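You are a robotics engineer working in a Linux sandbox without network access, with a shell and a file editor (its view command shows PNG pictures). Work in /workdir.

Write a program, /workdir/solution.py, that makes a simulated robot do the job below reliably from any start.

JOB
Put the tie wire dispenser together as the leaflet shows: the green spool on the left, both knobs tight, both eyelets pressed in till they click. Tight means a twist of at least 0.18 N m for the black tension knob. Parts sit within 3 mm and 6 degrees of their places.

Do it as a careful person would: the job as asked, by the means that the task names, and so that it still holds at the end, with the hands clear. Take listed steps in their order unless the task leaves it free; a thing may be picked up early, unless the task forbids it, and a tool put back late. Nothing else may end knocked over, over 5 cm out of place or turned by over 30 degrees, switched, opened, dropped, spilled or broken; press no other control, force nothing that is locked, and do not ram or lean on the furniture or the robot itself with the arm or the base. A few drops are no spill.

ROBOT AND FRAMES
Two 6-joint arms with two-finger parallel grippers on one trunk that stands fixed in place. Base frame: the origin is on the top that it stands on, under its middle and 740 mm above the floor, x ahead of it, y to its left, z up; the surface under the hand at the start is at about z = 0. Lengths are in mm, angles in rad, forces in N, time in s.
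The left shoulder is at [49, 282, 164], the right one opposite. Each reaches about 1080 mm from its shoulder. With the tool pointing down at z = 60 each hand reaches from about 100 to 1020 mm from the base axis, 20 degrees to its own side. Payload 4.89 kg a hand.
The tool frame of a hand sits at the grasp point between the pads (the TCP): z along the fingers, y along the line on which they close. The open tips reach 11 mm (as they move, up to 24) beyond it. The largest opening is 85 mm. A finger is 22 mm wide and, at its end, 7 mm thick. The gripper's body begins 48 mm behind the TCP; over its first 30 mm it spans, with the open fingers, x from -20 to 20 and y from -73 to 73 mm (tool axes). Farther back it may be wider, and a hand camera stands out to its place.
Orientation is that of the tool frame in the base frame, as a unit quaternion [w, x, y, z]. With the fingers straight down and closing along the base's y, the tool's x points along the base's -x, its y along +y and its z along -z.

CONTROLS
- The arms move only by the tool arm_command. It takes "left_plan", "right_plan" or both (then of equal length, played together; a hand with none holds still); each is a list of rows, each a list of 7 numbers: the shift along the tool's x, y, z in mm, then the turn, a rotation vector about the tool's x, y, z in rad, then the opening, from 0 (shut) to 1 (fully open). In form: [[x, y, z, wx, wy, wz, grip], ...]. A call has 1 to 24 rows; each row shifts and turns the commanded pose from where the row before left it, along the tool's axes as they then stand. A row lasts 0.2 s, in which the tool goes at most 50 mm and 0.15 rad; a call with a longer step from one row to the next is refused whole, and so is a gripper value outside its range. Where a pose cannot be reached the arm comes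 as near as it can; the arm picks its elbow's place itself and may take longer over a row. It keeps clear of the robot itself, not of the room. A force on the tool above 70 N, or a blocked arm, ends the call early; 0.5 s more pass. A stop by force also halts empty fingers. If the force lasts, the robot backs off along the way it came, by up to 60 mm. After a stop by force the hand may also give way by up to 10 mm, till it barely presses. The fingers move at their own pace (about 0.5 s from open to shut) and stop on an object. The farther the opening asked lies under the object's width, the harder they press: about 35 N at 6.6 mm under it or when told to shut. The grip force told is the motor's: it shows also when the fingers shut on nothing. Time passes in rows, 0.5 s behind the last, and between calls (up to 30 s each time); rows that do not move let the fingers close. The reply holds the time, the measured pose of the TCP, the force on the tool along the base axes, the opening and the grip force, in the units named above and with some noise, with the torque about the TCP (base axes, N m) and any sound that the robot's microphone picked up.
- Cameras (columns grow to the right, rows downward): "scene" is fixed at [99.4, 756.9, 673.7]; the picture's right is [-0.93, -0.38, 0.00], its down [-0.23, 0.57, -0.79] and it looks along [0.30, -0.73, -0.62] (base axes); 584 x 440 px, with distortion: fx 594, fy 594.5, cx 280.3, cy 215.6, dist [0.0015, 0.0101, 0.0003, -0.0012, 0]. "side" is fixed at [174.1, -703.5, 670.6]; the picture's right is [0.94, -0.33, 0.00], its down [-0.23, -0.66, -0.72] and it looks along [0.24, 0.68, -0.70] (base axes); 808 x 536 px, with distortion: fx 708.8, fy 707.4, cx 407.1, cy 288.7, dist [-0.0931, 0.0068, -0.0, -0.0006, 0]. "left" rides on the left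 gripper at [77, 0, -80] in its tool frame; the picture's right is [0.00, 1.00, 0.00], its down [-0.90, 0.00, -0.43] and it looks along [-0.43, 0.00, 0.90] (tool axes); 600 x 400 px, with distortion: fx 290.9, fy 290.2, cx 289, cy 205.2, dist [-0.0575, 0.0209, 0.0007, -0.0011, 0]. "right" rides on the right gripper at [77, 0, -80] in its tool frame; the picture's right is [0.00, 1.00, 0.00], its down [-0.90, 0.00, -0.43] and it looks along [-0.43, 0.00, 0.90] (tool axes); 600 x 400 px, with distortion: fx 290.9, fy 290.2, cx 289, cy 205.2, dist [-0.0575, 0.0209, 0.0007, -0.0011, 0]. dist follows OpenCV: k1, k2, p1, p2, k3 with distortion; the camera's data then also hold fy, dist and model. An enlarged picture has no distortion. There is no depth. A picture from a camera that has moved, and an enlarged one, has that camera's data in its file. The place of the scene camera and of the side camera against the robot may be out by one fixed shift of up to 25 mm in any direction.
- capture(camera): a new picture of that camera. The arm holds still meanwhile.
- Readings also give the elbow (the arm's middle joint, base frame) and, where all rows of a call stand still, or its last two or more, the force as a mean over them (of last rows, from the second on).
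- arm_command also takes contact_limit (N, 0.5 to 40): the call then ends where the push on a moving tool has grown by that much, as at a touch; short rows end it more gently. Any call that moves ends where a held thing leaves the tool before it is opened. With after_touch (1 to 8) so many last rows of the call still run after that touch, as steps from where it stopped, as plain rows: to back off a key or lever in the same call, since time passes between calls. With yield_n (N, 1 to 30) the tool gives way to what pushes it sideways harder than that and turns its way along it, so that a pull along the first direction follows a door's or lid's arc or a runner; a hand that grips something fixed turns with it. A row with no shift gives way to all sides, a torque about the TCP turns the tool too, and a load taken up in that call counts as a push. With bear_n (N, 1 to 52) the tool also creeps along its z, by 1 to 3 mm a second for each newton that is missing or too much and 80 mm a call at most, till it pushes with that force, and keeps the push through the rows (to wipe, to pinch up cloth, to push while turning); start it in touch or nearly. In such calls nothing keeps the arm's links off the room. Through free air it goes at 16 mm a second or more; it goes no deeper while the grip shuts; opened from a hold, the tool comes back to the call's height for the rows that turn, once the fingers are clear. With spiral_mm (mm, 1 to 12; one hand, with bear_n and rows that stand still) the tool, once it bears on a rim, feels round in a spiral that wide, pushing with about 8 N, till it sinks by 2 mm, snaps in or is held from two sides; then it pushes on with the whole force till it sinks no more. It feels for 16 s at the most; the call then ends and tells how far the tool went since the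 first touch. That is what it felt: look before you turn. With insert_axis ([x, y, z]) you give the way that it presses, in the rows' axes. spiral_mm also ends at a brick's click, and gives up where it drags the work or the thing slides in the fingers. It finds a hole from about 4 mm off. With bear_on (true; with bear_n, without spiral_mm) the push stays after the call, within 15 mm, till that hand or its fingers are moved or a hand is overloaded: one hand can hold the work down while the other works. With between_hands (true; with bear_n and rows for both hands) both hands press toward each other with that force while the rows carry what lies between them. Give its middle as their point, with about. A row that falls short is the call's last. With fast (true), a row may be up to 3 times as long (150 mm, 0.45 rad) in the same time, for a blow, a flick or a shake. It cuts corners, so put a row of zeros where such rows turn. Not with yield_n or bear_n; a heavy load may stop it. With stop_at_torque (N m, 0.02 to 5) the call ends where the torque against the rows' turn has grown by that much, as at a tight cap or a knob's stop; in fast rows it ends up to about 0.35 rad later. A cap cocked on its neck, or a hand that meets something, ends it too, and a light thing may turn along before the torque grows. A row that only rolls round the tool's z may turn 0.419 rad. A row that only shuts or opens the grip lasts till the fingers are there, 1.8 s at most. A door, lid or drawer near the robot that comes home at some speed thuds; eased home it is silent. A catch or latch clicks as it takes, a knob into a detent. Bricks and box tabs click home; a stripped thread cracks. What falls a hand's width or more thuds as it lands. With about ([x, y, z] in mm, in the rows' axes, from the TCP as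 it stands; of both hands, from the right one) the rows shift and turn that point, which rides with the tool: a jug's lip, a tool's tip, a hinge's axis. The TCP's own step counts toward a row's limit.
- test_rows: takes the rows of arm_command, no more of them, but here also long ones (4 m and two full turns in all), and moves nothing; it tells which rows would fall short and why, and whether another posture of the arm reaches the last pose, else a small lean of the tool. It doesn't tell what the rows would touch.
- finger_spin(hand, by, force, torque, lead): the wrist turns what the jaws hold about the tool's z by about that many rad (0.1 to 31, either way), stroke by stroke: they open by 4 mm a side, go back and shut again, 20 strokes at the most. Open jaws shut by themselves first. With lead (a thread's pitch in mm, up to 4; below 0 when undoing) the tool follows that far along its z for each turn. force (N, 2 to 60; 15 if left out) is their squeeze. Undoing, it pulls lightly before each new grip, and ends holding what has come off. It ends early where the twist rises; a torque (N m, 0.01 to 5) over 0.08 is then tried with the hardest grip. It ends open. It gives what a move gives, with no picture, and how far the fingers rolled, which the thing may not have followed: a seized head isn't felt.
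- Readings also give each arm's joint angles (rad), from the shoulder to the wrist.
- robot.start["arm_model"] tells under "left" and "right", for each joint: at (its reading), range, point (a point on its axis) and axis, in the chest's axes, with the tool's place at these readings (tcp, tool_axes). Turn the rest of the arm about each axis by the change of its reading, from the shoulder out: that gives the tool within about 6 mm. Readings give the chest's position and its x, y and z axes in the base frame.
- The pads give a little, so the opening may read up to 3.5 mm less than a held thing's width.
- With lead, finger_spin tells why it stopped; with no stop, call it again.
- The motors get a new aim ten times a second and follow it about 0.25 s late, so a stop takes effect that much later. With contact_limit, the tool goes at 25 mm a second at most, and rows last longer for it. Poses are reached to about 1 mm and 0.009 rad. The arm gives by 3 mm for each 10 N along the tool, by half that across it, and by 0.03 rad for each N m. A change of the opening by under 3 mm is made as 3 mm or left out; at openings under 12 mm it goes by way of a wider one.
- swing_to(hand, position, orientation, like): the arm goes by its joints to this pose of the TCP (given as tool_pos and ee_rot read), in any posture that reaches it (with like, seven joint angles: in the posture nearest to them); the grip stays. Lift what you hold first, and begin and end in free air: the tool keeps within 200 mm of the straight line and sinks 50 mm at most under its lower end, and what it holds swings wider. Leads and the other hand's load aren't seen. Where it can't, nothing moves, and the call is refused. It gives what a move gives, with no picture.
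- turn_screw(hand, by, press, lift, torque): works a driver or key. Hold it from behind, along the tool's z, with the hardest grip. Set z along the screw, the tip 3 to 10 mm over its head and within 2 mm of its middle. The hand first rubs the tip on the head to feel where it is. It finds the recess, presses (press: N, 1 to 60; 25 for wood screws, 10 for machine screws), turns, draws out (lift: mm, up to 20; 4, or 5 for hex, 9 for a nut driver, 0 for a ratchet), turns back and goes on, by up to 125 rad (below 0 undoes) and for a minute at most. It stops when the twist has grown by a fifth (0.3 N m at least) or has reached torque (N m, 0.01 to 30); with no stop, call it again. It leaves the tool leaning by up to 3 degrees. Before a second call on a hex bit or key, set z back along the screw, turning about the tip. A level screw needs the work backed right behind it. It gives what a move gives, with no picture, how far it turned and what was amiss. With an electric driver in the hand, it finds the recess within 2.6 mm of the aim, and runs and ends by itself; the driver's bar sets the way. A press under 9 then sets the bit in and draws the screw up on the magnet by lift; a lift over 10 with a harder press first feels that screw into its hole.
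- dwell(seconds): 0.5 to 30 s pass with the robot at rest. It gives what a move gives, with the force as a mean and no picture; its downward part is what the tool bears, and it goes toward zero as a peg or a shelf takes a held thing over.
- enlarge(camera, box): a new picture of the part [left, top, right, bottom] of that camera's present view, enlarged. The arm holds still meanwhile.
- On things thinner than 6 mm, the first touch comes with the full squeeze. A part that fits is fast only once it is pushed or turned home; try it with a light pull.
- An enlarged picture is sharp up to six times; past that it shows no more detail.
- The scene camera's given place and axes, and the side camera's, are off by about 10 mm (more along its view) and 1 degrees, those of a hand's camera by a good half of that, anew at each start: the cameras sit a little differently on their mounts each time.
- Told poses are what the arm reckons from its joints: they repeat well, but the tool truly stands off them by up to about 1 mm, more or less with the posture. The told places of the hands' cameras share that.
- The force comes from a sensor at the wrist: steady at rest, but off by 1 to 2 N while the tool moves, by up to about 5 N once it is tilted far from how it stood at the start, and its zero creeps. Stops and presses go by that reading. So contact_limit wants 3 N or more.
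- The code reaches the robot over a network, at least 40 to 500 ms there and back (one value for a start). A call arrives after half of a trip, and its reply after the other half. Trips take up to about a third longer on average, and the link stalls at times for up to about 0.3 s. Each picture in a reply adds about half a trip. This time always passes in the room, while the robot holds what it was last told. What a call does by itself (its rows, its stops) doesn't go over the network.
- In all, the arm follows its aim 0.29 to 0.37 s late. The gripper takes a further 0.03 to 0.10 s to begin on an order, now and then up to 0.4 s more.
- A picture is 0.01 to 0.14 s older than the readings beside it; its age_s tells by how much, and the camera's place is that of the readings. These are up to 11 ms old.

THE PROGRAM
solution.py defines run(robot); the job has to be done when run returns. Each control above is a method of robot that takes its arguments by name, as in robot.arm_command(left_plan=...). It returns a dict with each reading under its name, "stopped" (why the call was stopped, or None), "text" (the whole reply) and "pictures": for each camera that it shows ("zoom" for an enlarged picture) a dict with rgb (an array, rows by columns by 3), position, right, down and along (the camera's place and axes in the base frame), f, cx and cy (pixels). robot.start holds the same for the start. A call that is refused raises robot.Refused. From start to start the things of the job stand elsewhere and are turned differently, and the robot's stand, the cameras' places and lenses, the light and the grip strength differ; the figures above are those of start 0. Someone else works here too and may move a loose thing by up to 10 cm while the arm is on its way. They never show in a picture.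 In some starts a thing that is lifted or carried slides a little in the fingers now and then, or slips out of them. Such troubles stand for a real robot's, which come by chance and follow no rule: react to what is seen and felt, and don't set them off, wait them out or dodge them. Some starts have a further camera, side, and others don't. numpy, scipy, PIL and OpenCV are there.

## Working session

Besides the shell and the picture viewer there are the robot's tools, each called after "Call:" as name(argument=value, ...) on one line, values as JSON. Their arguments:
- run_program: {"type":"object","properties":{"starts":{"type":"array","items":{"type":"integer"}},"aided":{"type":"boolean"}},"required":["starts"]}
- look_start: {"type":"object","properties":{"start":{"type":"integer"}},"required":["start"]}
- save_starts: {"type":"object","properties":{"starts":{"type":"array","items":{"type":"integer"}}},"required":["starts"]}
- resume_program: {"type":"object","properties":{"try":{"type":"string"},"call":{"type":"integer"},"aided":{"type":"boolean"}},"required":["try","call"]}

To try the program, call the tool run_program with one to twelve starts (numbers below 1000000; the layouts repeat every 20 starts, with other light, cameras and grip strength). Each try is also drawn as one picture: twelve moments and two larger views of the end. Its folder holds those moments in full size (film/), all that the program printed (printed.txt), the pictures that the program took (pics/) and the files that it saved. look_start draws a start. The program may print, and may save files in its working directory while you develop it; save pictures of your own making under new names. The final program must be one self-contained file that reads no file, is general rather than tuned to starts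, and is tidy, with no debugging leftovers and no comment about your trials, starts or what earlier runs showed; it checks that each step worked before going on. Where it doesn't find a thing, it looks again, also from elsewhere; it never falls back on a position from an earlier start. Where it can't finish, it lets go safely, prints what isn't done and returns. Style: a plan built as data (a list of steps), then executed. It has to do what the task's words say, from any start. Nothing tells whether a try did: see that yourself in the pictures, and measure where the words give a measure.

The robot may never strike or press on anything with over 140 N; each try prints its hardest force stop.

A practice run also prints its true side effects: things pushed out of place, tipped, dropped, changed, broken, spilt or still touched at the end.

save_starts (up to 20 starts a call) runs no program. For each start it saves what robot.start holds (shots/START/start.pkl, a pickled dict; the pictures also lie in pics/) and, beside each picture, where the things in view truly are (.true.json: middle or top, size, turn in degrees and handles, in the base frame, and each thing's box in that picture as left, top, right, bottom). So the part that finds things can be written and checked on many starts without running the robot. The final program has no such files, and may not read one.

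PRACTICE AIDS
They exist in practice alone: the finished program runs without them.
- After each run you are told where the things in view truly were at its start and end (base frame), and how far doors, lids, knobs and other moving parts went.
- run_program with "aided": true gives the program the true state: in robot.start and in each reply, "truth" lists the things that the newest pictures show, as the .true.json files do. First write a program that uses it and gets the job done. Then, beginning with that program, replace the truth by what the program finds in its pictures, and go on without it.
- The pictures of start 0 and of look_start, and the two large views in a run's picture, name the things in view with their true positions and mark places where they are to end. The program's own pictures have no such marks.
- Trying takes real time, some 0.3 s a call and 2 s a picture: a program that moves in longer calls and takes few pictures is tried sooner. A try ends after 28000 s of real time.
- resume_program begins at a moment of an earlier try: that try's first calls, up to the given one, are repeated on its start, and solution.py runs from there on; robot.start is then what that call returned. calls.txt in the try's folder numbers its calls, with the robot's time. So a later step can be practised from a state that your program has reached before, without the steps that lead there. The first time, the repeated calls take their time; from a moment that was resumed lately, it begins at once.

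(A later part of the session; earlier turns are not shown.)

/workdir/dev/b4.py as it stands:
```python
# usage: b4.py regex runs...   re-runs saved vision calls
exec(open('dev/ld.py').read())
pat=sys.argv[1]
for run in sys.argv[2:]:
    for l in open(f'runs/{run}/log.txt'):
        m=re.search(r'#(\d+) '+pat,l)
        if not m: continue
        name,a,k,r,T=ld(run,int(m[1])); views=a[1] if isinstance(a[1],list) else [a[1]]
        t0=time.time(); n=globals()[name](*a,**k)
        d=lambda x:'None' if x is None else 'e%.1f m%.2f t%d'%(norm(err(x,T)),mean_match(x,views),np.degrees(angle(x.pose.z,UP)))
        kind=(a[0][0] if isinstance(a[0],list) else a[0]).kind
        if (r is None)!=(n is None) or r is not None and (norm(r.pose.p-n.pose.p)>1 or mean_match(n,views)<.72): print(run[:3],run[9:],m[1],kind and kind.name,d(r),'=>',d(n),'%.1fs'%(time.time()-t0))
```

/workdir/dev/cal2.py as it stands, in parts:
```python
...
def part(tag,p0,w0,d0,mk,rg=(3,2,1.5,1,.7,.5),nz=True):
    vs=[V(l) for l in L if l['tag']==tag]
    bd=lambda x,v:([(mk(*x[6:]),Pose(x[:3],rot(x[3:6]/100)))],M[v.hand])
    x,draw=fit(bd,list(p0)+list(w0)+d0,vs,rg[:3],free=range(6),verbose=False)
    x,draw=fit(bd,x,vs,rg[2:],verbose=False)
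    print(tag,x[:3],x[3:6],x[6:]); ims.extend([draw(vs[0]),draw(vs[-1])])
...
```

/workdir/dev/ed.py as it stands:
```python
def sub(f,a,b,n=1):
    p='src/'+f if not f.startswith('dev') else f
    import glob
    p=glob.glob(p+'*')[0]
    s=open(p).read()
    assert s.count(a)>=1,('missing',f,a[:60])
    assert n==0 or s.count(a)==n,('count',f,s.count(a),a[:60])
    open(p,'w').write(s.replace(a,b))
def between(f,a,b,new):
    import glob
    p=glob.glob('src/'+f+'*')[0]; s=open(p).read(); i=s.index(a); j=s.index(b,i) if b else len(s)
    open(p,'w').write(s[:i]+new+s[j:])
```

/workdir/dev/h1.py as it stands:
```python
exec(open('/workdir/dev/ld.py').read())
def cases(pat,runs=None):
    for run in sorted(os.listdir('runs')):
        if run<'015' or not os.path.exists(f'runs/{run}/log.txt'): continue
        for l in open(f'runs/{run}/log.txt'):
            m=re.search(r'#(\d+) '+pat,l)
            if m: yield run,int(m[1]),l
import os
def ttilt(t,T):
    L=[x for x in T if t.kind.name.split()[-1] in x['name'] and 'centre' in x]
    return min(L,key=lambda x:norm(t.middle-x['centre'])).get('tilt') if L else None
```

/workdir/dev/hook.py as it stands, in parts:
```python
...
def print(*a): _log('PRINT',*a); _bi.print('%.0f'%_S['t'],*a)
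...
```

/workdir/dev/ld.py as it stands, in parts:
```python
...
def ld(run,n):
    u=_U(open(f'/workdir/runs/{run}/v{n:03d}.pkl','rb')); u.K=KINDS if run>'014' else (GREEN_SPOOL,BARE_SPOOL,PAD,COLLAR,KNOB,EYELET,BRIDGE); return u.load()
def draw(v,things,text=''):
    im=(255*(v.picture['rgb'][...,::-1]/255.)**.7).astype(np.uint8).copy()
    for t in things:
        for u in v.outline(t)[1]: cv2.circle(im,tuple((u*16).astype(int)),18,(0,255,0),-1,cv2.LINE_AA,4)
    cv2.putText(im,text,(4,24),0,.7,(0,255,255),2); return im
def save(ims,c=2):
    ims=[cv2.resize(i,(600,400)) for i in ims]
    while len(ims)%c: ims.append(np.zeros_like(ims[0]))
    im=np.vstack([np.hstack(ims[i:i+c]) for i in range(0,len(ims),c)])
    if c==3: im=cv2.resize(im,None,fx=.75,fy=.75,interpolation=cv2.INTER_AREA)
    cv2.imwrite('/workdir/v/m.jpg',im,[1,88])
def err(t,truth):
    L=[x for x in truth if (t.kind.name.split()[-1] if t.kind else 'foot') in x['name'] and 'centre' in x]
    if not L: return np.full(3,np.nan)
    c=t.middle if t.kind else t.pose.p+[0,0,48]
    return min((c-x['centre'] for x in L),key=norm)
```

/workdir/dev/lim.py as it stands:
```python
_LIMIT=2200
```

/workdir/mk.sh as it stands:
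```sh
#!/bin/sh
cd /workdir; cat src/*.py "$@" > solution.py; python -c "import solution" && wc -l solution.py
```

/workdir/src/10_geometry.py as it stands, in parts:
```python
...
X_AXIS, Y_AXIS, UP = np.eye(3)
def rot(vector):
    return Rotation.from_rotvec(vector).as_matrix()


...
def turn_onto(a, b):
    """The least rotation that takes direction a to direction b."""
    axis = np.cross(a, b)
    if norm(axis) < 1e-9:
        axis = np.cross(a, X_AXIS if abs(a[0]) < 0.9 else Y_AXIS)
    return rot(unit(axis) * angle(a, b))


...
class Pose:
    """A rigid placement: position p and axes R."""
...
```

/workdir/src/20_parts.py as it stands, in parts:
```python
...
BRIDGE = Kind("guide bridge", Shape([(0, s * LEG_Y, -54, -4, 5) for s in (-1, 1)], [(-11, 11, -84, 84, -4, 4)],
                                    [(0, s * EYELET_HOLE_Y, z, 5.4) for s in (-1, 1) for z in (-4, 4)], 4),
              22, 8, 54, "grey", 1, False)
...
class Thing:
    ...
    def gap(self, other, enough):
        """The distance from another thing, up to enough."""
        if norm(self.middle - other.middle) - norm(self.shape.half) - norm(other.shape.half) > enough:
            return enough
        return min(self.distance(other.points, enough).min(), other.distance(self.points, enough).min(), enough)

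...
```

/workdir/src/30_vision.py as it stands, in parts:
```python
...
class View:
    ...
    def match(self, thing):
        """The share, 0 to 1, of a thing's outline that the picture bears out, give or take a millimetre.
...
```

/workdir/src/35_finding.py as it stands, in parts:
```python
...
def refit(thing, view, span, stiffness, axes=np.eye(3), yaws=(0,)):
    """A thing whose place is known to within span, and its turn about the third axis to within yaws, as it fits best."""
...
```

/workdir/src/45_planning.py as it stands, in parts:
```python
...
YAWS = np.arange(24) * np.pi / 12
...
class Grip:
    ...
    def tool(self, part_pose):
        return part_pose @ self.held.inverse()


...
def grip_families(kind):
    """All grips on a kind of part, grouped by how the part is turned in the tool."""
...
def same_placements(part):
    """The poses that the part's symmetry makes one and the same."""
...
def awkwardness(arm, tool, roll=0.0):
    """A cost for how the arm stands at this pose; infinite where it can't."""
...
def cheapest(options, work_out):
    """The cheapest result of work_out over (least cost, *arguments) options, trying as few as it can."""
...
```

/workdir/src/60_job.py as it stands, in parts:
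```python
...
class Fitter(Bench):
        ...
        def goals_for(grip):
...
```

```bash
cd /workdir && cat > /tmp/e.py <<'EOF'
exec(open('dev/ed.py').read())
between('45','def same_placements','def awkwardness','''def same_placements(part, skew=0.0):
    """Poses that the part's symmetry makes one and the same; for a round part, a choice of them turned by skew."""
    if part.kind is BRIDGE:
        return [part.pose @ Pose(R=rot(UP * yaw)) for yaw in (0, np.pi)]
    axis = part.pose.z
    bearing = np.arctan2(axis[1], axis[0]) if axis[2] < 0.995 else 0
    axes = turn_onto(UP, axis) @ rot(UP * (bearing + skew))
    flips = (0, np.pi) if part.kind.reversible else (0,)
    return [Pose(part.pose.p, axes @ rot(Y_AXIS * flip) @ rot(UP * yaw)) for flip in flips for yaw in YAWS]


''')
between('45','''    options = []
    for family, pose in itertools.product(grip_families''','def lies_open','''    def options(skew):
        for family, pose in itertools.product(grip_families(part.kind), same_placements(part, skew)):
            for hand, (space, hand_cost) in spaces.items():
                least = hand_cost + family[0].cost + awkwardness(space.arm, family[0].tool(pose))
                yield from ((least + cost, hand, family, pose, goal) for goal, cost in goals_for(family[0]))

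    return next(filter(None, (cheapest(options(skew), work_out) for skew in (0, 0.09, -0.09))), None)


''')
EOF
python /tmp/e.py && ./mk.sh dev/hook.py dev/lim.py && (python dev/b4.py 'recognise <(?:tension knob|guide eyelet)' 017_start3 017_start7 017_start10 017_start6 017_start9 > /tmp/r1.txt & python dev/b4.py 'recognise <(?:tension knob|guide eyelet)' 017_start11 017_start12 017_start14 017_start15 017_start5 016_start4 016_start1 > /tmp/r2.txt; wait); cat /tmp/r1.txt /tmp/r2.txt; python - <<'EOF'
exec(open('/workdir/dev/h1.py').read())
for run,n,l in cases('refit <guide bridge'):
    name,a,k,r,T=ld(run,n)
    if a[3][:3] in ((0,0,30),(0,0,0)):
        v=a[1]; axes=np.eye(3) if a[3][2] else v.tool.R; t0=time.time()
        s=refit(a[0],v,12,a[3],axes,np.linspace(-.12,.12,13)); print(run,n,a[3][2],'%.2f'%v.match(r),err(r,T),'=> %.2f'%v.match(s),err(s,T),'%.1f deg %.1fs'%(np.degrees(s.pose.gap(a[0].pose)[1]),time.time()-t0))
EOF
```

```text
2094 solution.py
017 3 013 tension knob e1.4 m0.73 t60 => e2.3 m0.76 t59 0.4s
017 3 014 tension knob e15.1 m0.74 t12 => e4.4 m0.83 t13 0.6s
017 3 016 guide eyelet e4.9 m0.84 t0 => e3.6 m0.83 t0 0.3s
017 3 054 tension knob e1.2 m0.78 t59 => e0.5 m0.86 t58 0.4s
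017 3 058 tension knob e3.5 m0.80 t0 => e1.3 m0.89 t0 0.5s
017 3 065 tension knob e1.0 m0.83 t0 => e1.9 m0.90 t0 0.5s
017 3 087 guide eyelet e1.7 m0.80 t0 => e0.6 m0.77 t0 0.6s
017 7 010 tension knob e13.2 m0.76 t17 => e2.7 m0.76 t0 0.5s
017 7 011 tension knob e13.0 m0.79 t12 => e2.0 m0.79 t0 0.4s
017 7 013 guide eyelet e4.9 m0.80 t87 => e9.7 m0.79 t84 0.4s
017 7 055 tension knob e3.6 m0.78 t0 => e0.8 m0.88 t0 0.5s
017 7 060 tension knob e5.1 m0.79 t0 => e0.5 m0.93 t0 0.5s
017 7 064 tension knob e0.9 m0.84 t0 => e0.7 m0.85 t0 0.4s
017 7 071 tension knob e13.6 m0.77 t0 => e2.1 m0.90 t7 0.4s
017 7 072 tension knob e3.5 m0.79 t0 => e1.0 m0.91 t0 0.4s
017 7 112 guide eyelet e1.6 m0.82 t91 => e1.0 m0.82 t89 0.5s
017 10 011 tension knob e12.3 m0.76 t0 => e2.0 m0.79 t0 0.4s
017 10 012 tension knob e0.9 m0.81 t0 => e3.2 m0.83 t0 0.4s
017 10 060 tension knob e2.6 m0.84 t0 => e0.7 m0.90 t0 0.6s
017 6 013 tension knob e2.6 m0.72 t56 => e5.2 m0.77 t55 0.4s
017 6 016 tension knob e12.1 m0.77 t0 => e2.6 m0.80 t0 0.4s
017 6 020 tension knob e6.8 m0.77 t55 => e5.5 m0.83 t55 0.4s
017 9 010 tension knob e12.3 m0.77 t0 => e1.7 m0.89 t8 0.4s
017 9 011 tension knob e3.6 m0.75 t0 => e5.6 m0.77 t0 0.5s
017 11 011 tension knob e2.4 m0.72 t31 => e2.1 m0.81 t29 0.4s
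017 11 012 tension knob e9.4 m0.71 t0 => e4.8 m0.87 t12 0.4s
017 11 013 guide eyelet e3.6 m0.77 t0 => e4.9 m0.77 t0 0.3s
017 12 013 tension knob e3.4 m0.81 t0 => e4.8 m0.80 t0 0.4s
017 12 015 tension knob e12.6 m0.74 t0 => e1.1 m0.78 t0 0.4s
017 12 018 guide eyelet e0.8 m0.77 t0 => e6.8 m0.81 t0 0.5s
017 12 055 tension knob e3.0 m0.83 t0 => e0.7 m0.93 t0 0.5s
017 12 062 tension knob e2.8 m0.82 t0 => e0.5 m0.92 t0 0.5s
017 12 089 guide eyelet e0.7 m0.84 t4 => e4.3 m0.78 t0 0.5s
017 14 014 tension knob e10.2 m0.77 t0 => e1.4 m0.83 t0 0.5s
017 14 017 guide eyelet e0.9 m0.83 t0 => e0.6 m0.82 t0 0.4s
017 14 058 tension knob e1.5 m0.79 t30 => e0.4 m0.88 t28 0.4s
017 14 062 tension knob e0.9 m0.85 t0 => e1.0 m0.89 t0 0.4s
017 14 069 tension knob e2.6 m0.83 t0 => e0.6 m0.90 t0 0.5s
017 14 073 tension knob e0.9 m0.85 t0 => e0.8 m0.88 t0 0.4s
017 15 016 tension knob e2.2 m0.76 t0 => e5.6 m0.75 t0 0.4s
017 15 017 tension knob e9.7 m0.75 t0 => e1.9 m0.89 t10 0.4s
017 15 022 guide eyelet e5.1 m0.81 t5 => e9.0 m0.77 t0 0.4s
017 15 024 tension knob e2.8 m0.83 t0 => e5.3 m0.84 t0 0.4s
017 5 011 tension knob e13.4 m0.76 t0 => e1.3 m0.85 t0 0.6s
017 5 012 tension knob e12.9 m0.79 t12 => e2.6 m0.81 t0 0.5s
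017 5 055 tension knob e4.1 m0.79 t0 => e1.4 m0.90 t0 0.5s
017 5 062 tension knob e4.8 m0.80 t0 => e1.1 m0.93 t0 0.4s
016 4 014 tension knob e11.7 m0.77 t0 => e1.6 m0.83 t0 0.4s
016 4 015 tension knob e6.2 m0.77 t0 => e3.3 m0.87 t0 0.5s
016 4 064 tension knob e4.1 m0.80 t0 => e1.0 m0.92 t0 0.4s
016 4 068 tension knob e3.7 m0.80 t0 => e1.3 m0.91 t0 0.6s
016 4 079 tension knob e5.3 m0.77 t0 => e1.5 m0.96 t0 0.7s
016 1 010 tension knob e13.3 m0.76 t0 => e1.9 m0.87 t0 0.4s
016 1 011 tension knob e11.8 m0.74 t0 => e3.9 m0.88 t11 0.5s
016 1 012 guide eyelet e6.1 m0.67 t0 => e6.5 m0.67 t0 0.4s
016 1 013 guide eyelet e2.7 m0.75 t0 => e5.0 m0.75 t0 0.4s
016 1 060 tension knob e1.9 m0.83 t0 => e1.0 m0.87 t0 0.4s
016 1 067 tension knob e1.9 m0.83 t0 => e0.7 m0.88 t0 0.5s
016 1 082 guide eyelet e1.4 m0.78 t0 => e0.4 m0.77 t0 0.4s
015_start0 78 30 0.87 [-0.11  0.21  0.17] => 0.87 [-0.11  0.21  0.17] 0.0 deg 0.2s
015_start0 84 30 0.87 [-0.39 -0.17  0.18] => 0.87 [-0.39 -0.17  0.18] 0.0 deg 0.2s
015_start0 90 30 0.87 [ 0.05 -0.16  0.18] => 0.87 [ 0.05 -0.16  0.18] 0.1 deg 0.2s
015_start13 80 30 0.85 [-0.44  0.54  0.15] => 0.85 [-0.44  0.54  0.15] 0.0 deg 0.1s
015_start13 86 30 0.84 [-0.3   0.24  0.18] => 0.84 [-0.29  0.24  0.18] 0.0 deg 0.2s
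015_start13 92 30 0.85 [-0.41 -0.42  0.18] => 0.85 [-0.41 -0.42  0.18] 0.0 deg 0.2s
015_start2 93 30 0.75 [-0.91  1.26  1.47] => 0.75 [-0.91  1.26  1.47] 0.1 deg 0.2s
015_start2 95 0 0.89 [-0.63  0.29 -0.  ] => 0.89 [-0.63  0.29 -0.  ] 0.8 deg 0.2s
015_start8 82 30 0.74 [ 0.15 -0.14 -4.42] => 0.74 [ 0.15 -0.14 -4.42] 0.0 deg 0.2s
015_start8 84 0 0.82 [ 0.13 -0.08 -0.48] => 0.82 [ 0.13 -0.08 -0.48] 0.2 deg 0.2s
015_start8 90 30 0.88 [0.45 0.12 0.2 ] => 0.88 [0.45 0.12 0.2 ] 0.0 deg 0.2s
015_start8 96 30 0.90 [-0.05 -0.12  0.21] => 0.90 [-0.04 -0.12  0.21] 0.0 deg 0.2s
016_start1 76 30 0.76 [-0.16  0.43  0.19] => 0.76 [-0.16  0.43  0.19] 0.0 deg 0.1s
016_start12 81 30 0.69 [0.92 0.3  0.58] => 0.69 [0.92 0.3  0.58] 0.1 deg 0.2s
016_start12 83 0 0.89 [ 0.01 -0.94 -1.2 ] => 0.89 [ 0.01 -0.93 -1.19] 2.6 deg 0.2s
016_start4 99 30 0.80 [-1.38  0.57  0.3 ] => 0.80 [-1.38  0.57  0.3 ] 0.1 deg 0.2s
016_start4 109 30 0.76 [-0.84  0.33  0.21] => 0.76 [-0.84  0.33  0.21] 0.0 deg 0.2s
016_start4 111 0 0.82 [ 0.88 -1.55 -0.08] => 0.82 [ 0.88 -1.55 -0.08] 0.1 deg 0.2s
017_start10 80 30 0.72 [-0.37 -0.18  0.18] => 0.72 [-0.37 -0.18  0.18] 0.0 deg 0.2s
017_start12 76 30 0.68 [-1.79  0.05  0.69] => 0.68 [-1.79  0.05  0.69] 0.0 deg 0.2s
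017_start12 78 0 0.89 [-0.07 -0.55 -1.37] => 0.89 [-0.07 -0.55 -1.37] 0.7 deg 0.2s
017_start14 82 30 0.76 [ 1.83 -2.63  0.2 ] => 0.76 [ 1.84 -2.63  0.2 ] 0.0 deg 0.2s
017_start14 84 0 0.86 [-0.23 -0.6  -0.84] => 0.86 [-0.23 -0.61 -0.84] 0.9 deg 0.2s
017_start3 74 30 0.87 [ 0.38 -0.29  0.17] => 0.87 [ 0.38 -0.29  0.17] 0.1 deg 0.1s
017_start5 71 30 0.61 [ 0.62  0.71 -5.72] => 0.61 [ 0.62  0.71 -5.72] 0.1 deg 0.2s
017_start5 73 0 0.76 [-1.72 -0.56 -1.75] => 0.76 [-1.71 -0.55 -1.74] 1.7 deg 0.2s
017_start7 81 30 0.71 [ 2.05 -2.07  0.25] => 0.71 [ 2.05 -2.07  0.25] 0.0 deg 0.2s
017_start7 83 0 0.38 [-0.25  5.61 -2.76] => 0.87 [-1.29 -0.32 -1.35] 5.4 deg 0.2s
017_start7 89 30 0.67 [-0.44  1.07  0.33] => 0.67 [-0.44  1.07  0.33] 0.0 deg 0.2s
017_start7 91 0 0.68 [-0.72 -1.47 -2.4 ] => 0.75 [-1.12  0.11 -1.21] 0.5 deg 0.3s
017_start7 93 0 0.74 [ 0.59  1.6  -1.93] => 0.74 [ 0.59  1.6  -1.93] 0.5 deg 0.2s
```

```bash
cd /workdir && python - <<'EOF'
exec(open('/workdir/dev/ld.py').read())
ims=[]
for run,n in (('017_start5',71),('017_start14',82),('017_start12',76),('017_start7',89)):
    name,a,k,r,T=ld(run,n); ims.append(draw(a[1],[r],f'{run} {n}')); print([(t['centre'],t['size'],t['tilt']) for t in T if 'bridge' in t['name']],r.middle,r.pose.z)
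save(ims)
EOF
```

```text
[([396.0, -367.0, 23.0], [168.0, 22.0, 58.0], 75)] [ 396.62 -366.29   17.28] [0.55 0.8  0.25]
[([322.0, -404.0, 19.0], [168.0, 22.0, 58.0], 81)] [ 323.83 -406.63   19.2 ] [-0.86 -0.5   0.14]
[([468.0, -230.0, 30.0], [168.0, 22.0, 58.0], 66)] [ 466.21 -229.95   30.69] [-0.07  0.91  0.42]
[([294.0, -144.0, 43.0], [168.0, 22.0, 58.0], 180)] [ 293.56 -142.93   43.33] [ 0. -0. -1.]
```

View /workdir/v/m.jpg

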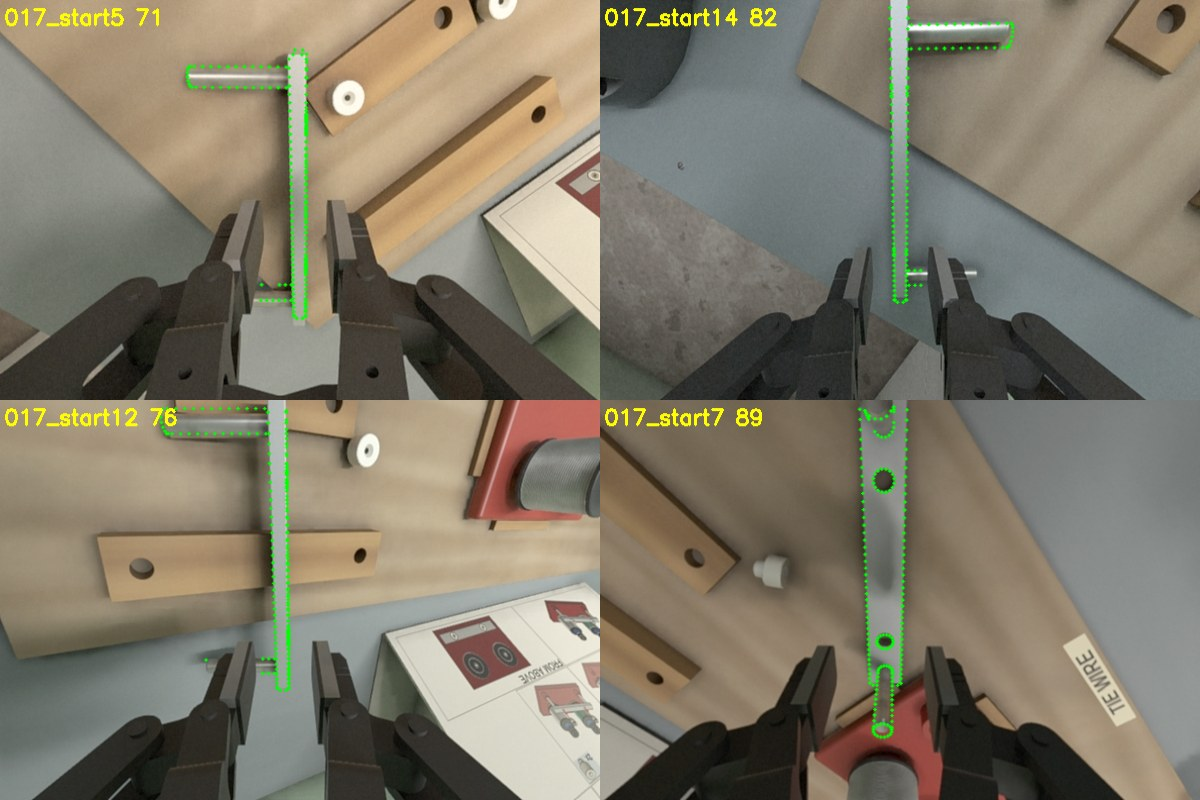

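Call:
run_program(starts=[9,5,6,11,15,16,17,18,19,0], aided=true)

```text
start 9: the program ran to its end; ended at 820 s after 519 calls; force stops 0; side effects: none; picture: runs/020_start9/film.png
truly, at the start (base frame, mm): wire guide bridge middle [465.0, -310.0, 30.0], turned -135.0 degrees; cork brake pad middle [199.0, 351.0, 12.0], turned 114.0 degrees; green wire spool middle [566.0, 396.0, 28.0], turned 93.0 degrees; blue thrust collar middle [287.0, 414.0, 20.0], turned -139.0 degrees; cork brake pad middle [186.0, 212.0, 5.0], turned 22.0 degrees; bare wire spool middle [431.0, 190.0, 39.0], turned 88.0 degrees; blue thrust collar middle [309.0, 294.0, 20.0], turned 113.0 degrees; black tension knob middle [191.0, -201.0, 8.0], turned 159.0 degrees; white guide eyelet middle [337.0, -185.0, 23.0], turned -178.0 degrees; black tension knob middle [248.0, -235.0, 22.0], turned 165.0 degrees; white guide eyelet middle [329.0, -361.0, 23.0], turned -92.0 degrees; tie wire leaflet middle [634.0, 12.0, 133.0], turned -91.0 degrees
truly, at the end (base frame, mm): wire guide bridge middle [333.0, 30.0, 59.0], turned 90.0 degrees; cork brake pad middle [402.0, 78.0, 34.0], turned 150.0 degrees; green wire spool middle [402.0, 78.0, 64.0], turned -133.0 degrees; blue thrust collar middle [402.0, 77.0, 95.0], turned 160.0 degrees; cork brake pad middle [402.0, -19.0, 34.0], turned -1.0 degrees; bare wire spool middle [402.0, -19.0, 64.0], turned 58.0 degrees; blue thrust collar middle [402.0, -19.0, 95.0], turned 64.0 degrees; black tension knob middle [402.0, -18.0, 109.0], turned -25.0 degrees; white guide eyelet middle [333.0, 78.0, 90.0], turned -148.0 degrees; black tension knob middle [402.0, 78.0, 109.0], turned -14.0 degrees; white guide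 eyelet middle [333.0, -18.0, 90.0], turned -28.0 degrees; orange work t-shirt middle [354.0, 608.0, 40.0], its own corners (two of the hem, then the upper outer ends) [[357.0, 726.0, 7.0], [365.0, 590.0, 1.0], [247.0, 707.0, 5.0], [420.0, 687.0, 1.0]], the middle of its top edge [334.0, 479.0, 10.0], 13% lying open
639 guide bridge: the guide bridge is no longer in the left hand
820 The dispenser is put together.

start 5: the program ran to its end; ended at 737 s after 492 calls; force stops 0; side effects: none; picture: runs/020_start5/film.png
truly, at the start (base frame, mm): wire guide bridge middle [396.0, -366.0, 23.0], turned 146.0 degrees; cork brake pad middle [349.0, 408.0, 19.0], turned 177.0 degrees; green wire spool middle [506.0, 369.0, 39.0], turned 161.0 degrees; blue thrust collar middle [305.0, 222.0, 20.0], turned 115.0 degrees; cork brake pad middle [250.0, 412.0, 19.0], turned 77.0 degrees; bare wire spool middle [418.0, 230.0, 39.0], turned -87.0 degrees; blue thrust collar middle [219.0, 276.0, 20.0], turned 179.0 degrees; black tension knob middle [224.0, -268.0, 22.0], turned 159.0 degrees; white guide eyelet middle [385.0, -191.0, 23.0], turned 39.0 degrees; black tension knob middle [280.0, -300.0, 22.0], turned -90.0 degrees; white guide eyelet middle [375.0, -290.0, 24.0], turned -90.0 degrees; tie wire leaflet middle [640.0, -33.0, 133.0], turned -92.0 degrees; red dispenser foot middle [375.0, 30.0, 62.0], turned -90.0 degrees; tie wire work board middle [365.0, 30.0, 14.0], turned -90.0 degrees
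truly, at the end (base frame, mm): wire guide bridge middle [333.0, 30.0, 59.0], turned 90.0 degrees; cork brake pad middle [401.0, 77.0, 34.0], turned 111.0 degrees; green wire spool middle [402.0, 77.0, 64.0], turned 116.0 degrees; blue thrust collar middle [402.0, -18.0, 95.0], turned 100.0 degrees; cork brake pad middle [402.0, -18.0, 34.0], turned 50.0 degrees; bare wire spool middle [402.0, -19.0, 64.0], turned -117.0 degrees; blue thrust collar middle [401.0, 78.0, 95.0], turned -177.0 degrees; black tension knob middle [402.0, -18.0, 109.0], turned -44.0 degrees; white guide eyelet middle [333.0, -18.0, 90.0], turned 70.0 degrees; black tension knob middle [402.0, 78.0, 109.0], turned 92.0 degrees; white guide eyelet middle [333.0, 78.0, 90.0], turned -45.0 degrees; orange work t-shirt middle [354.0, 608.0, 40.0], its own corners (two of the hem, then the upper outer ends) [[357.0, 726.0, 7.0], [365.0, 590.0, 1.0], [247.0, 707.0, 5.0], [420.0, 687.0, 1.0]], the middle of its top edge [334.0, 479.0, 10.0], 13% lying open
737 The dispenser is put together.

start 6: the program ran to its end; ended at 831 s after 491 calls; force stops 0; side effects: none; picture: runs/020_start6/film.png
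truly, at the start (base frame, mm): wire guide bridge middle [391.0, -324.0, 43.0], turned -72.0 degrees; cork brake pad middle [155.0, 354.0, 14.0], turned -55.0 degrees; green wire spool middle [404.0, 421.0, 39.0], turned 113.0 degrees; blue thrust collar middle [219.0, 209.0, 20.0], turned -99.0 degrees; cork brake pad middle [288.0, 261.0, 19.0], turned 24.0 degrees; bare wire spool middle [451.0, 217.0, 39.0], turned -104.0 degrees; blue thrust collar middle [258.0, 410.0, 20.0], turned -88.0 degrees; black tension knob middle [192.0, -221.0, 22.0], turned -34.0 degrees; white guide eyelet middle [308.0, -150.0, 23.0], turned -74.0 degrees; black tension knob middle [155.0, -305.0, 14.0], turned -123.0 degrees; white guide eyelet middle [300.0, -241.0, 23.0], turned 111.0 degrees; tie wire leaflet middle [590.0, -47.0, 133.0], turned -87.0 degrees; red dispenser foot middle [325.0, 30.0, 62.0], turned -90.0 degrees; tie wire work board middle [315.0, 30.0, 14.0], turned -90.0 degrees; orange work t-shirt middle [304.0, 608.0, 40.0], its own corners (two of the hem, then the upper outer ends) [[307.0, 726.0, 7.0], [315.0, 590.0, 1.0], [197.0, 707.0, 5.0], [370.0, 687.0, 1.0]], the middle of its top edge [284.0, 479.0, 10.0], 13% lying open
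truly, at the end (base frame, mm): wire guide bridge middle [283.0, 30.0, 59.0], turned 90.0 degrees; cork brake pad middle [352.0, -18.0, 34.0], turned -88.0 degrees; green wire spool middle [353.0, 78.0, 64.0], turned 52.0 degrees; blue thrust collar middle [353.0, 78.0, 95.0], turned -114.0 degrees; cork brake pad middle [352.0, 78.0, 34.0], turned -8.0 degrees; bare wire spool middle [353.0, -18.0, 64.0], turned -134.0 degrees; blue thrust collar middle [352.0, -18.0, 95.0], turned -129.0 degrees; black tension knob middle [352.0, -18.0, 109.0], turned 127.0 degrees; white guide eyelet middle [283.0, -18.0, 90.0], turned -64.0 degrees; black tension knob middle [352.0, 78.0, 109.0], turned 64.0 degrees; white guide eyelet middle [283.0, 78.0, 90.0], turned 145.0 degrees; orange work t-shirt middle [304.0, 608.0, 40.0], its own corners (two of the hem, then the upper outer ends) [[307.0, 726.0, 7.0], [315.0, 590.0, 1.0], [197.0, 707.0, 5.0], [370.0, 687.0, 1.0]], the middle of its top edge [284.0, 479.0, 10.0], 13% lying open
831 The dispenser is put together.

start 11: the program ran to its end; ended at 2007 s after 1050 calls; force stops 0; side effects: none; picture: runs/020_start11/film.png
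truly, at the start (base frame, mm): wire guide bridge middle [453.0, -336.0, 30.0], turned -155.0 degrees; cork brake pad middle [178.0, 376.0, 5.0], turned 175.0 degrees; green wire spool middle [443.0, 437.0, 39.0], turned -100.0 degrees; blue thrust collar middle [199.0, 120.0, 12.0], turned 100.0 degrees; cork brake pad middle [262.0, 26.0, 19.0], turned -61.0 degrees; bare wire spool middle [450.0, 240.0, 39.0], turned -90.0 degrees; blue thrust collar middle [170.0, 307.0, 6.0], turned -111.0 degrees; black tension knob middle [246.0, -182.0, 22.0], turned 123.0 degrees; white guide eyelet middle [376.0, -179.0, 23.0], turned -96.0 degrees; black tension knob middle [202.0, -312.0, 11.0], turned -106.0 degrees; white guide eyelet middle [407.0, -230.0, 23.0], turned -123.0 degrees; tie wire leaflet middle [647.0, 40.0, 133.0], turned -88.0 degrees; red dispenser foot middle [375.0, 30.0, 62.0], turned -90.0 degrees; tie wire work board middle [365.0, 30.0, 14.0], turned -90.0 degrees
truly, at the end (base frame, mm): wire guide bridge middle [333.0, 31.0, 59.0], turned -90.0 degrees; cork brake pad middle [402.0, -18.0, 34.0], turned 149.0 degrees; green wire spool middle [403.0, 78.0, 64.0], turned -159.0 degrees; blue thrust collar middle [402.0, 78.0, 95.0], turned 130.0 degrees; cork brake pad middle [402.0, 78.0, 34.0], turned -45.0 degrees; bare wire spool middle [402.0, -18.0, 64.0], turned -135.0 degrees; blue thrust collar middle [402.0, -19.0, 95.0], turned -114.0 degrees; black tension knob middle [402.0, -18.0, 109.0], turned -99.0 degrees; white guide eyelet middle [313.0, -189.0, 23.0], turned 62.0 degrees; black tension knob middle [402.0, 78.0, 109.0], turned 18.0 degrees; white guide eyelet middle [333.0, 79.0, 90.0], turned -78.0 degrees; orange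 work t-shirt middle [354.0, 608.0, 40.0], its own corners (two of the hem, then the upper outer ends) [[357.0, 726.0, 7.0], [365.0, 590.0, 1.0], [247.0, 707.0, 5.0], [420.0, 687.0, 1.0]], the middle of its top edge [334.0, 479.0, 10.0], 13% lying open
704 guide bridge: the guide bridge is no longer in the left hand
850 right eyelet set in: the guide eyelet is no longer in the right hand
1016 right eyelet set in: the guide eyelet is no longer in the right hand
1210 right eyelet set in: the guide eyelet can't be had in a fit grip
1390 right eyelet set in: the guide eyelet can't be had in a fit grip
1435 right eyelet set in: the guide eyelet is no longer in the right hand
1631 right eyelet set in: the guide eyelet can't be had in a fit grip
1815 right eyelet set in: the guide eyelet can't be had in a fit grip
1998 right eyelet set in: the guide eyelet can't be had in a fit grip
2007 Not done: right eyelet set in, right eyelet clicked home

start 15: the program ran to its end; ended at 710 s after 455 calls; force stops 0; side effects: none; picture: runs/020_start15/film.png
truly, at the start (base frame, mm): wire guide bridge middle [488.0, -323.0, 30.0], turned -131.0 degrees; cork brake pad middle [191.0, 185.0, 5.0], turned -144.0 degrees; green wire spool middle [403.0, 341.0, 39.0], turned -76.0 degrees; blue thrust collar middle [190.0, 379.0, 6.0], turned -160.0 degrees; cork brake pad middle [176.0, 255.0, 5.0], turned 25.0 degrees; bare wire spool middle [461.0, 177.0, 39.0], turned 151.0 degrees; blue thrust collar middle [331.0, 186.0, 20.0], turned -112.0 degrees; black tension knob middle [171.0, -162.0, 8.0], turned -170.0 degrees; white guide eyelet middle [319.0, -173.0, 23.0], turned -171.0 degrees; black tension knob middle [254.0, -215.0, 22.0], turned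 43.0 degrees; white guide eyelet middle [398.0, -225.0, 23.0], turned 156.0 degrees; tie wire leaflet middle [639.0, 30.0, 133.0], turned -88.0 degrees
truly, at the end (base frame, mm): wire guide bridge middle [333.0, 30.0, 59.0], turned 90.0 degrees; cork brake pad middle [403.0, 78.0, 34.0], turned -173.0 degrees; green wire spool middle [402.0, 78.0, 64.0], turned -121.0 degrees; blue thrust collar middle [403.0, 78.0, 95.0], turned 5.0 degrees; cork brake pad middle [402.0, -18.0, 34.0], turned -2.0 degrees; bare wire spool middle [402.0, -18.0, 64.0], turned 120.0 degrees; blue thrust collar middle [402.0, -18.0, 95.0], turned -153.0 degrees; black tension knob middle [402.0, 78.0, 109.0], turned -40.0 degrees; white guide eyelet middle [333.0, -18.0, 90.0], turned -141.0 degrees; black tension knob middle [402.0, -18.0, 109.0], turned -159.0 degrees; white guide eyelet middle [333.0, 78.0, 90.0], turned -172.0 degrees; orange work t-shirt middle [354.0, 608.0, 40.0], its own corners (two of the hem, then the upper outer ends) [[356.0, 726.0, 7.0], [365.0, 590.0, 1.0], [247.0, 707.0, 5.0], [420.0, 687.0, 1.0]], the middle of its top edge [334.0, 480.0, 10.0], 13% lying open
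710 The dispenser is put together.

start 16: the program ran to its end; ended at 739 s after 476 calls; force stops 0; side effects: none; picture: runs/020_start16/film.png
truly, at the start (base frame, mm): wire guide bridge middle [309.0, -386.0, 43.0], turned -180.0 degrees; cork brake pad middle [185.0, 296.0, 5.0], turned -36.0 degrees; green wire spool middle [436.0, 387.0, 39.0], turned -108.0 degrees; blue thrust collar middle [363.0, 389.0, 20.0], turned -131.0 degrees; cork brake pad middle [219.0, 76.0, 19.0], turned -76.0 degrees; bare wire spool middle [431.0, 251.0, 39.0], turned 47.0 degrees; blue thrust collar middle [357.0, 171.0, 20.0], turned -17.0 degrees; black tension knob middle [176.0, -217.0, 8.0], turned -34.0 degrees; white guide eyelet middle [303.0, -244.0, 23.0], turned 55.0 degrees; black tension knob middle [234.0, -296.0, 22.0], turned -117.0 degrees; white guide eyelet middle [404.0, -305.0, 23.0], turned 176.0 degrees; tie wire leaflet middle [643.0, 29.0, 133.0], turned -88.0 degrees; red dispenser foot middle [375.0, 30.0, 62.0], turned -90.0 degrees; tie wire work board middle [365.0, 30.0, 14.0], turned -90.0 degrees
truly, at the end (base frame, mm): wire guide bridge middle [332.0, 30.0, 59.0], turned -90.0 degrees; cork brake pad middle [402.0, -18.0, 34.0], turned -63.0 degrees; green wire spool middle [402.0, 78.0, 64.0], turned -153.0 degrees; blue thrust collar middle [401.0, -18.0, 95.0], turned 170.0 degrees; cork brake pad middle [401.0, 78.0, 34.0], turned -63.0 degrees; bare wire spool middle [401.0, -18.0, 64.0], turned 7.0 degrees; blue thrust collar middle [402.0, 78.0, 95.0], turned -31.0 degrees; black tension knob middle [401.0, 78.0, 109.0], turned 106.0 degrees; white guide eyelet middle [332.0, -18.0, 90.0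], turned 91.0 degrees; black tension knob middle [401.0, -18.0, 109.0], turned 41.0 degrees; white guide eyelet middle [332.0, 78.0, 90.0], turned -136.0 degrees; orange work t-shirt middle [354.0, 608.0, 40.0], its own corners (two of the hem, then the upper outer ends) [[357.0, 726.0, 7.0], [365.0, 590.0, 1.0], [247.0, 707.0, 5.0], [420.0, 687.0, 1.0]], the middle of its top edge [334.0, 479.0, 10.0], 13% lying open
739 The dispenser is put together.

start 17: the program ran to its end; ended at 853 s after 497 calls; force stops 0; side effects: none; picture: runs/020_start17/film.png
truly, at the start (base frame, mm): wire guide bridge middle [444.0, -394.0, 22.0], turned -17.0 degrees; cork brake pad middle [181.0, 246.0, 19.0], turned -4.0 degrees; green wire spool middle [420.0, 342.0, 39.0], turned -23.0 degrees; blue thrust collar middle [176.0, 305.0, 20.0], turned -32.0 degrees; cork brake pad middle [171.0, -8.0, 19.0], turned -150.0 degrees; bare wire spool middle [390.0, 143.0, 39.0], turned -75.0 degrees; blue thrust collar middle [232.0, 387.0, 20.0], turned -156.0 degrees; black tension knob middle [141.0, -222.0, 8.0], turned -31.0 degrees; white guide eyelet middle [282.0, -185.0, 23.0], turned 109.0 degrees; black tension knob middle [132.0, -286.0, 8.0], turned 72.0 degrees; white guide eyelet middle [290.0, -341.0, 23.0], turned 18.0 degrees; tie wire leaflet middle [582.0, -27.0, 133.0], turned -90.0 degrees; red dispenser foot middle [325.0, -20.0, 62.0], turned -90.0 degrees; tie wire work board middle [315.0, -20.0, 14.0], turned -90.0 degrees
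truly, at the end (base frame, mm): wire guide bridge middle [283.0, -20.0, 59.0], turned -90.0 degrees; cork brake pad middle [352.0, -69.0, 34.0], turned 0.0 degrees; green wire spool middle [353.0, 27.0, 64.0], turned -68.0 degrees; blue thrust collar middle [353.0, 28.0, 95.0], turned -18.0 degrees; cork brake pad middle [352.0, 28.0, 34.0], turned -165.0 degrees; bare wire spool middle [353.0, -69.0, 64.0], turned -105.0 degrees; blue thrust collar middle [352.0, -69.0, 95.0], turned -123.0 degrees; black tension knob middle [352.0, -68.0, 109.0], turned 138.0 degrees; white guide eyelet middle [283.0, 28.0, 90.0], turned 139.0 degrees; black tension knob middle [352.0, 28.0, 109.0], turned -39.0 degrees; white guide eyelet middle [283.0, -68.0, 90.0], turned 79.0 degrees; orange work t-shirt middle [304.0, 558.0, 40.0], its own corners (two of the hem, then the upper outer ends) [[307.0, 676.0, 7.0], [315.0, 540.0, 1.0], [197.0, 657.0, 5.0], [370.0, 637.0, 1.0]], the middle of its top edge [284.0, 429.0, 10.0], 13% lying open
852 The dispenser is put together.

start 18: the program ran to its end; ended at 990 s after 645 calls; force stops 0; side effects: none; picture: runs/020_start18/film.png
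truly, at the start (base frame, mm): wire guide bridge middle [466.0, -183.0, 43.0], turned -136.0 degrees; cork brake pad middle [174.0, 230.0, 5.0], turned -150.0 degrees; green wire spool middle [377.0, 233.0, 39.0], turned -54.0 degrees; blue thrust collar middle [218.0, 412.0, 20.0], turned 121.0 degrees; cork brake pad middle [224.0, 155.0, 19.0], turned -62.0 degrees; bare wire spool middle [492.0, 164.0, 39.0], turned 12.0 degrees; blue thrust collar middle [320.0, 334.0, 20.0], turned -19.0 degrees; black tension knob middle [193.0, -259.0, 8.0], turned 169.0 degrees; white guide eyelet middle [350.0, -215.0, 23.0], turned 28.0 degrees; black tension knob middle [190.0, -321.0, 8.0], turned -20.0 degrees; white guide eyelet middle [307.0, -285.0, 23.0], turned -55.0 degrees; tie wire leaflet middle [645.0, 30.0, 133.0], turned -90.0 degrees; red dispenser foot middle [375.0, 30.0, 62.0], turned -90.0 degrees
truly, at the end (base frame, mm): wire guide bridge middle [333.0, 31.0, 59.0], turned -90.0 degrees; cork brake pad middle [402.0, -18.0, 34.0], turned -150.0 degrees; green wire spool middle [402.0, 79.0, 64.0], turned -69.0 degrees; blue thrust collar middle [402.0, 78.0, 95.0], turned 91.0 degrees; cork brake pad middle [402.0, 78.0, 34.0], turned -75.0 degrees; bare wire spool middle [402.0, -18.0, 64.0], turned -19.0 degrees; blue thrust collar middle [402.0, -18.0, 95.0], turned -79.0 degrees; black tension knob middle [402.0, 78.0, 109.0], turned -11.0 degrees; white guide eyelet middle [333.0, 79.0, 90.0], turned 55.0 degrees; black tension knob middle [402.0, -18.0, 109.0], turned -93.0 degrees; white guide eyelet middle [307.0, -285.0, 23.0], turned -55.0 degrees; orange work t-shirt middle [354.0, 608.0, 40.0], its own corners (two of the hem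, then the upper outer ends) [[356.0, 726.0, 7.0], [365.0, 590.0, 1.0], [247.0, 707.0, 5.0], [420.0, 687.0, 1.0]], the middle of its top edge [334.0, 480.0, 10.0], 13% lying open
258 right thrust collar: the fingers missed the thrust collar
269 right thrust collar: the thrust collar isn't where it was seen
770 left eyelet clicked home: the eyelet doesn't click
800 left eyelet clicked home: the eyelet doesn't click
830 left eyelet clicked home: the eyelet doesn't click
860 left eyelet clicked home: the eyelet doesn't click
890 left eyelet clicked home: the eyelet doesn't click
920 left eyelet clicked home: the eyelet doesn't click
950 left eyelet clicked home: the eyelet doesn't click
980 left eyelet clicked home: the eyelet doesn't click
990 Not done: left eyelet clicked home, right eyelet set in, right eyelet clicked home

start 19: the program ran to its end; ended at 809 s after 533 calls; force stops 0; side effects: none; picture: runs/020_start19/film.png
truly, at the start (base frame, mm): wire guide bridge middle [465.0, -260.0, 43.0], turned -90.0 degrees; cork brake pad middle [302.0, 370.0, 19.0], turned -5.0 degrees; green wire spool middle [468.0, 408.0, 39.0], turned 29.0 degrees; blue thrust collar middle [218.0, 291.0, 20.0], turned -17.0 degrees; cork brake pad middle [172.0, -15.0, 5.0], turned -159.0 degrees; bare wire spool middle [488.0, 183.0, 39.0], turned -79.0 degrees; blue thrust collar middle [185.0, 220.0, 6.0], turned -88.0 degrees; black tension knob middle [240.0, -220.0, 22.0], turned 167.0 degrees; white guide eyelet middle [408.0, -245.0, 23.0], turned 16.0 degrees; black tension knob middle [229.0, -287.0, 22.0], turned -33.0 degrees; white guide eyelet middle [399.0, -347.0, 23.0], turned -128.0 degrees; tie wire leaflet middle [643.0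, 11.0, 133.0], turned -87.0 degrees; red dispenser foot middle [375.0, 30.0, 62.0], turned -90.0 degrees; tie wire work board middle [365.0, 30.0, 14.0], turned -90.0 degrees
truly, at the end (base frame, mm): wire guide bridge middle [333.0, 30.0, 59.0], turned -90.0 degrees; cork brake pad middle [402.0, 78.0, 34.0], turned -44.0 degrees; green wire spool middle [402.0, 78.0, 64.0], turned -16.0 degrees; blue thrust collar middle [401.0, -18.0, 95.0], turned -34.0 degrees; cork brake pad middle [401.0, -18.0, 34.0], turned 74.0 degrees; bare wire spool middle [402.0, -18.0, 64.0], turned -109.0 degrees; blue thrust collar middle [401.0, 78.0, 95.0], turned -89.0 degrees; black tension knob middle [402.0, -18.0, 109.0], turned -38.0 degrees; white guide eyelet middle [333.0, 78.0, 90.0], turned 62.0 degrees; black tension knob middle [402.0, 78.0, 109.0], turned 138.0 degrees; white guide eyelet middle [333.0, -18.0, 90.0], turned -67.0 degrees; orange work t-shirt middle [354.0, 608.0, 40.0], its own corners (two of the hem, then the upper outer ends) [[356.0, 726.0, 7.0], [365.0, 590.0, 1.0], [247.0, 707.0, 5.0], [420.0, 687.0, 1.0]], the middle of its top edge [334.0, 480.0, 10.0], 13% lying open
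608 guide bridge: the guide bridge is no longer in the right hand
809 The dispenser is put together.

start 0: the program ran to its end; ended at 761 s after 465 calls; force stops 0; side effects: none; picture: runs/020_start0/film.png
truly, at the start (base frame, mm): wire guide bridge middle [441.0, -330.0, 43.0], turned 173.0 degrees; cork brake pad middle [343.0, 210.0, 19.0], turned 18.0 degrees; green wire spool middle [469.0, 384.0, 39.0], turned 143.0 degrees; blue thrust collar middle [206.0, 305.0, 13.0], turned -90.0 degrees; cork brake pad middle [315.0, 297.0, 19.0], turned -16.0 degrees; bare wire spool middle [424.0, 212.0, 39.0], turned -23.0 degrees; blue thrust collar middle [267.0, 133.0, 20.0], turned 63.0 degrees; black tension knob middle [189.0, -202.0, 8.0], turned -110.0 degrees; white guide eyelet middle [413.0, -256.0, 23.0], turned -95.0 degrees; black tension knob middle [205.0, -318.0, 14.0], turned 121.0 degrees; white guide eyelet middle [323.0, -277.0, 23.0], turned 83.0 degrees; tie wire leaflet middle [633.0, 64.0, 133.0], turned -92.0 degrees; red dispenser foot middle [375.0, 30.0, 62.0], turned -90.0 degrees; tie wire work board middle [365.0, 30.0, 14.0], turned -90.0 degrees
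truly, at the end (base frame, mm): wire guide bridge middle [333.0, 30.0, 59.0], turned -90.0 degrees; cork brake pad middle [402.0, 77.0, 34.0], turned 11.0 degrees; green wire spool middle [402.0, 78.0, 64.0], turned 96.0 degrees; blue thrust collar middle [402.0, 78.0, 95.0], turned -114.0 degrees; cork brake pad middle [402.0, -18.0, 34.0], turned -60.0 degrees; bare wire spool middle [402.0, -18.0, 64.0], turned -52.0 degrees; blue thrust collar middle [402.0, -18.0, 95.0], turned 49.0 degrees; black tension knob middle [402.0, -18.0, 109.0], turned 61.0 degrees; white guide eyelet middle [315.0, -169.0, 23.0], turned 134.0 degrees; black tension knob middle [402.0, 78.0, 109.0], turned -115.0 degrees; white guide eyelet middle [323.0, -277.0, 23.0], turned 83.0 degrees; red dispenser foot middle [375.0, 30.0, 62.0], turned -90.0 degrees; tie wire work board middle [365.0, 30.0, 14.0], turned -90.0 degrees; tie wire leaflet middle [633.0, 64.0, 133.0], turned -92.0 degrees
730 left eyelet set in: the left hand has no clear way
735 left eyelet set in: the left hand has no clear way
737 left eyelet set in: the left hand has no clear way
739 left eyelet set in: the left hand has no clear way
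741 left eyelet set in: the left hand has no clear way
743 left eyelet set in: the left hand has no clear way
745 left eyelet set in: the left hand has no clear way
747 left eyelet set in: the left hand has no clear way
748 hands clear: the left hand has no clear way
750 hands clear: the left hand has no clear way
752 hands clear: the left hand has no clear way
754 hands clear: the left hand has no clear way
756 hands clear: the left hand has no clear way
758 hands clear: the left hand has no clear way
759 hands clear: the left hand has no clear way
761 hands clear: the left hand has no clear way
761 Not done: left eyelet set in, left eyelet clicked home, right eyelet set in, right eyelet clicked home
```

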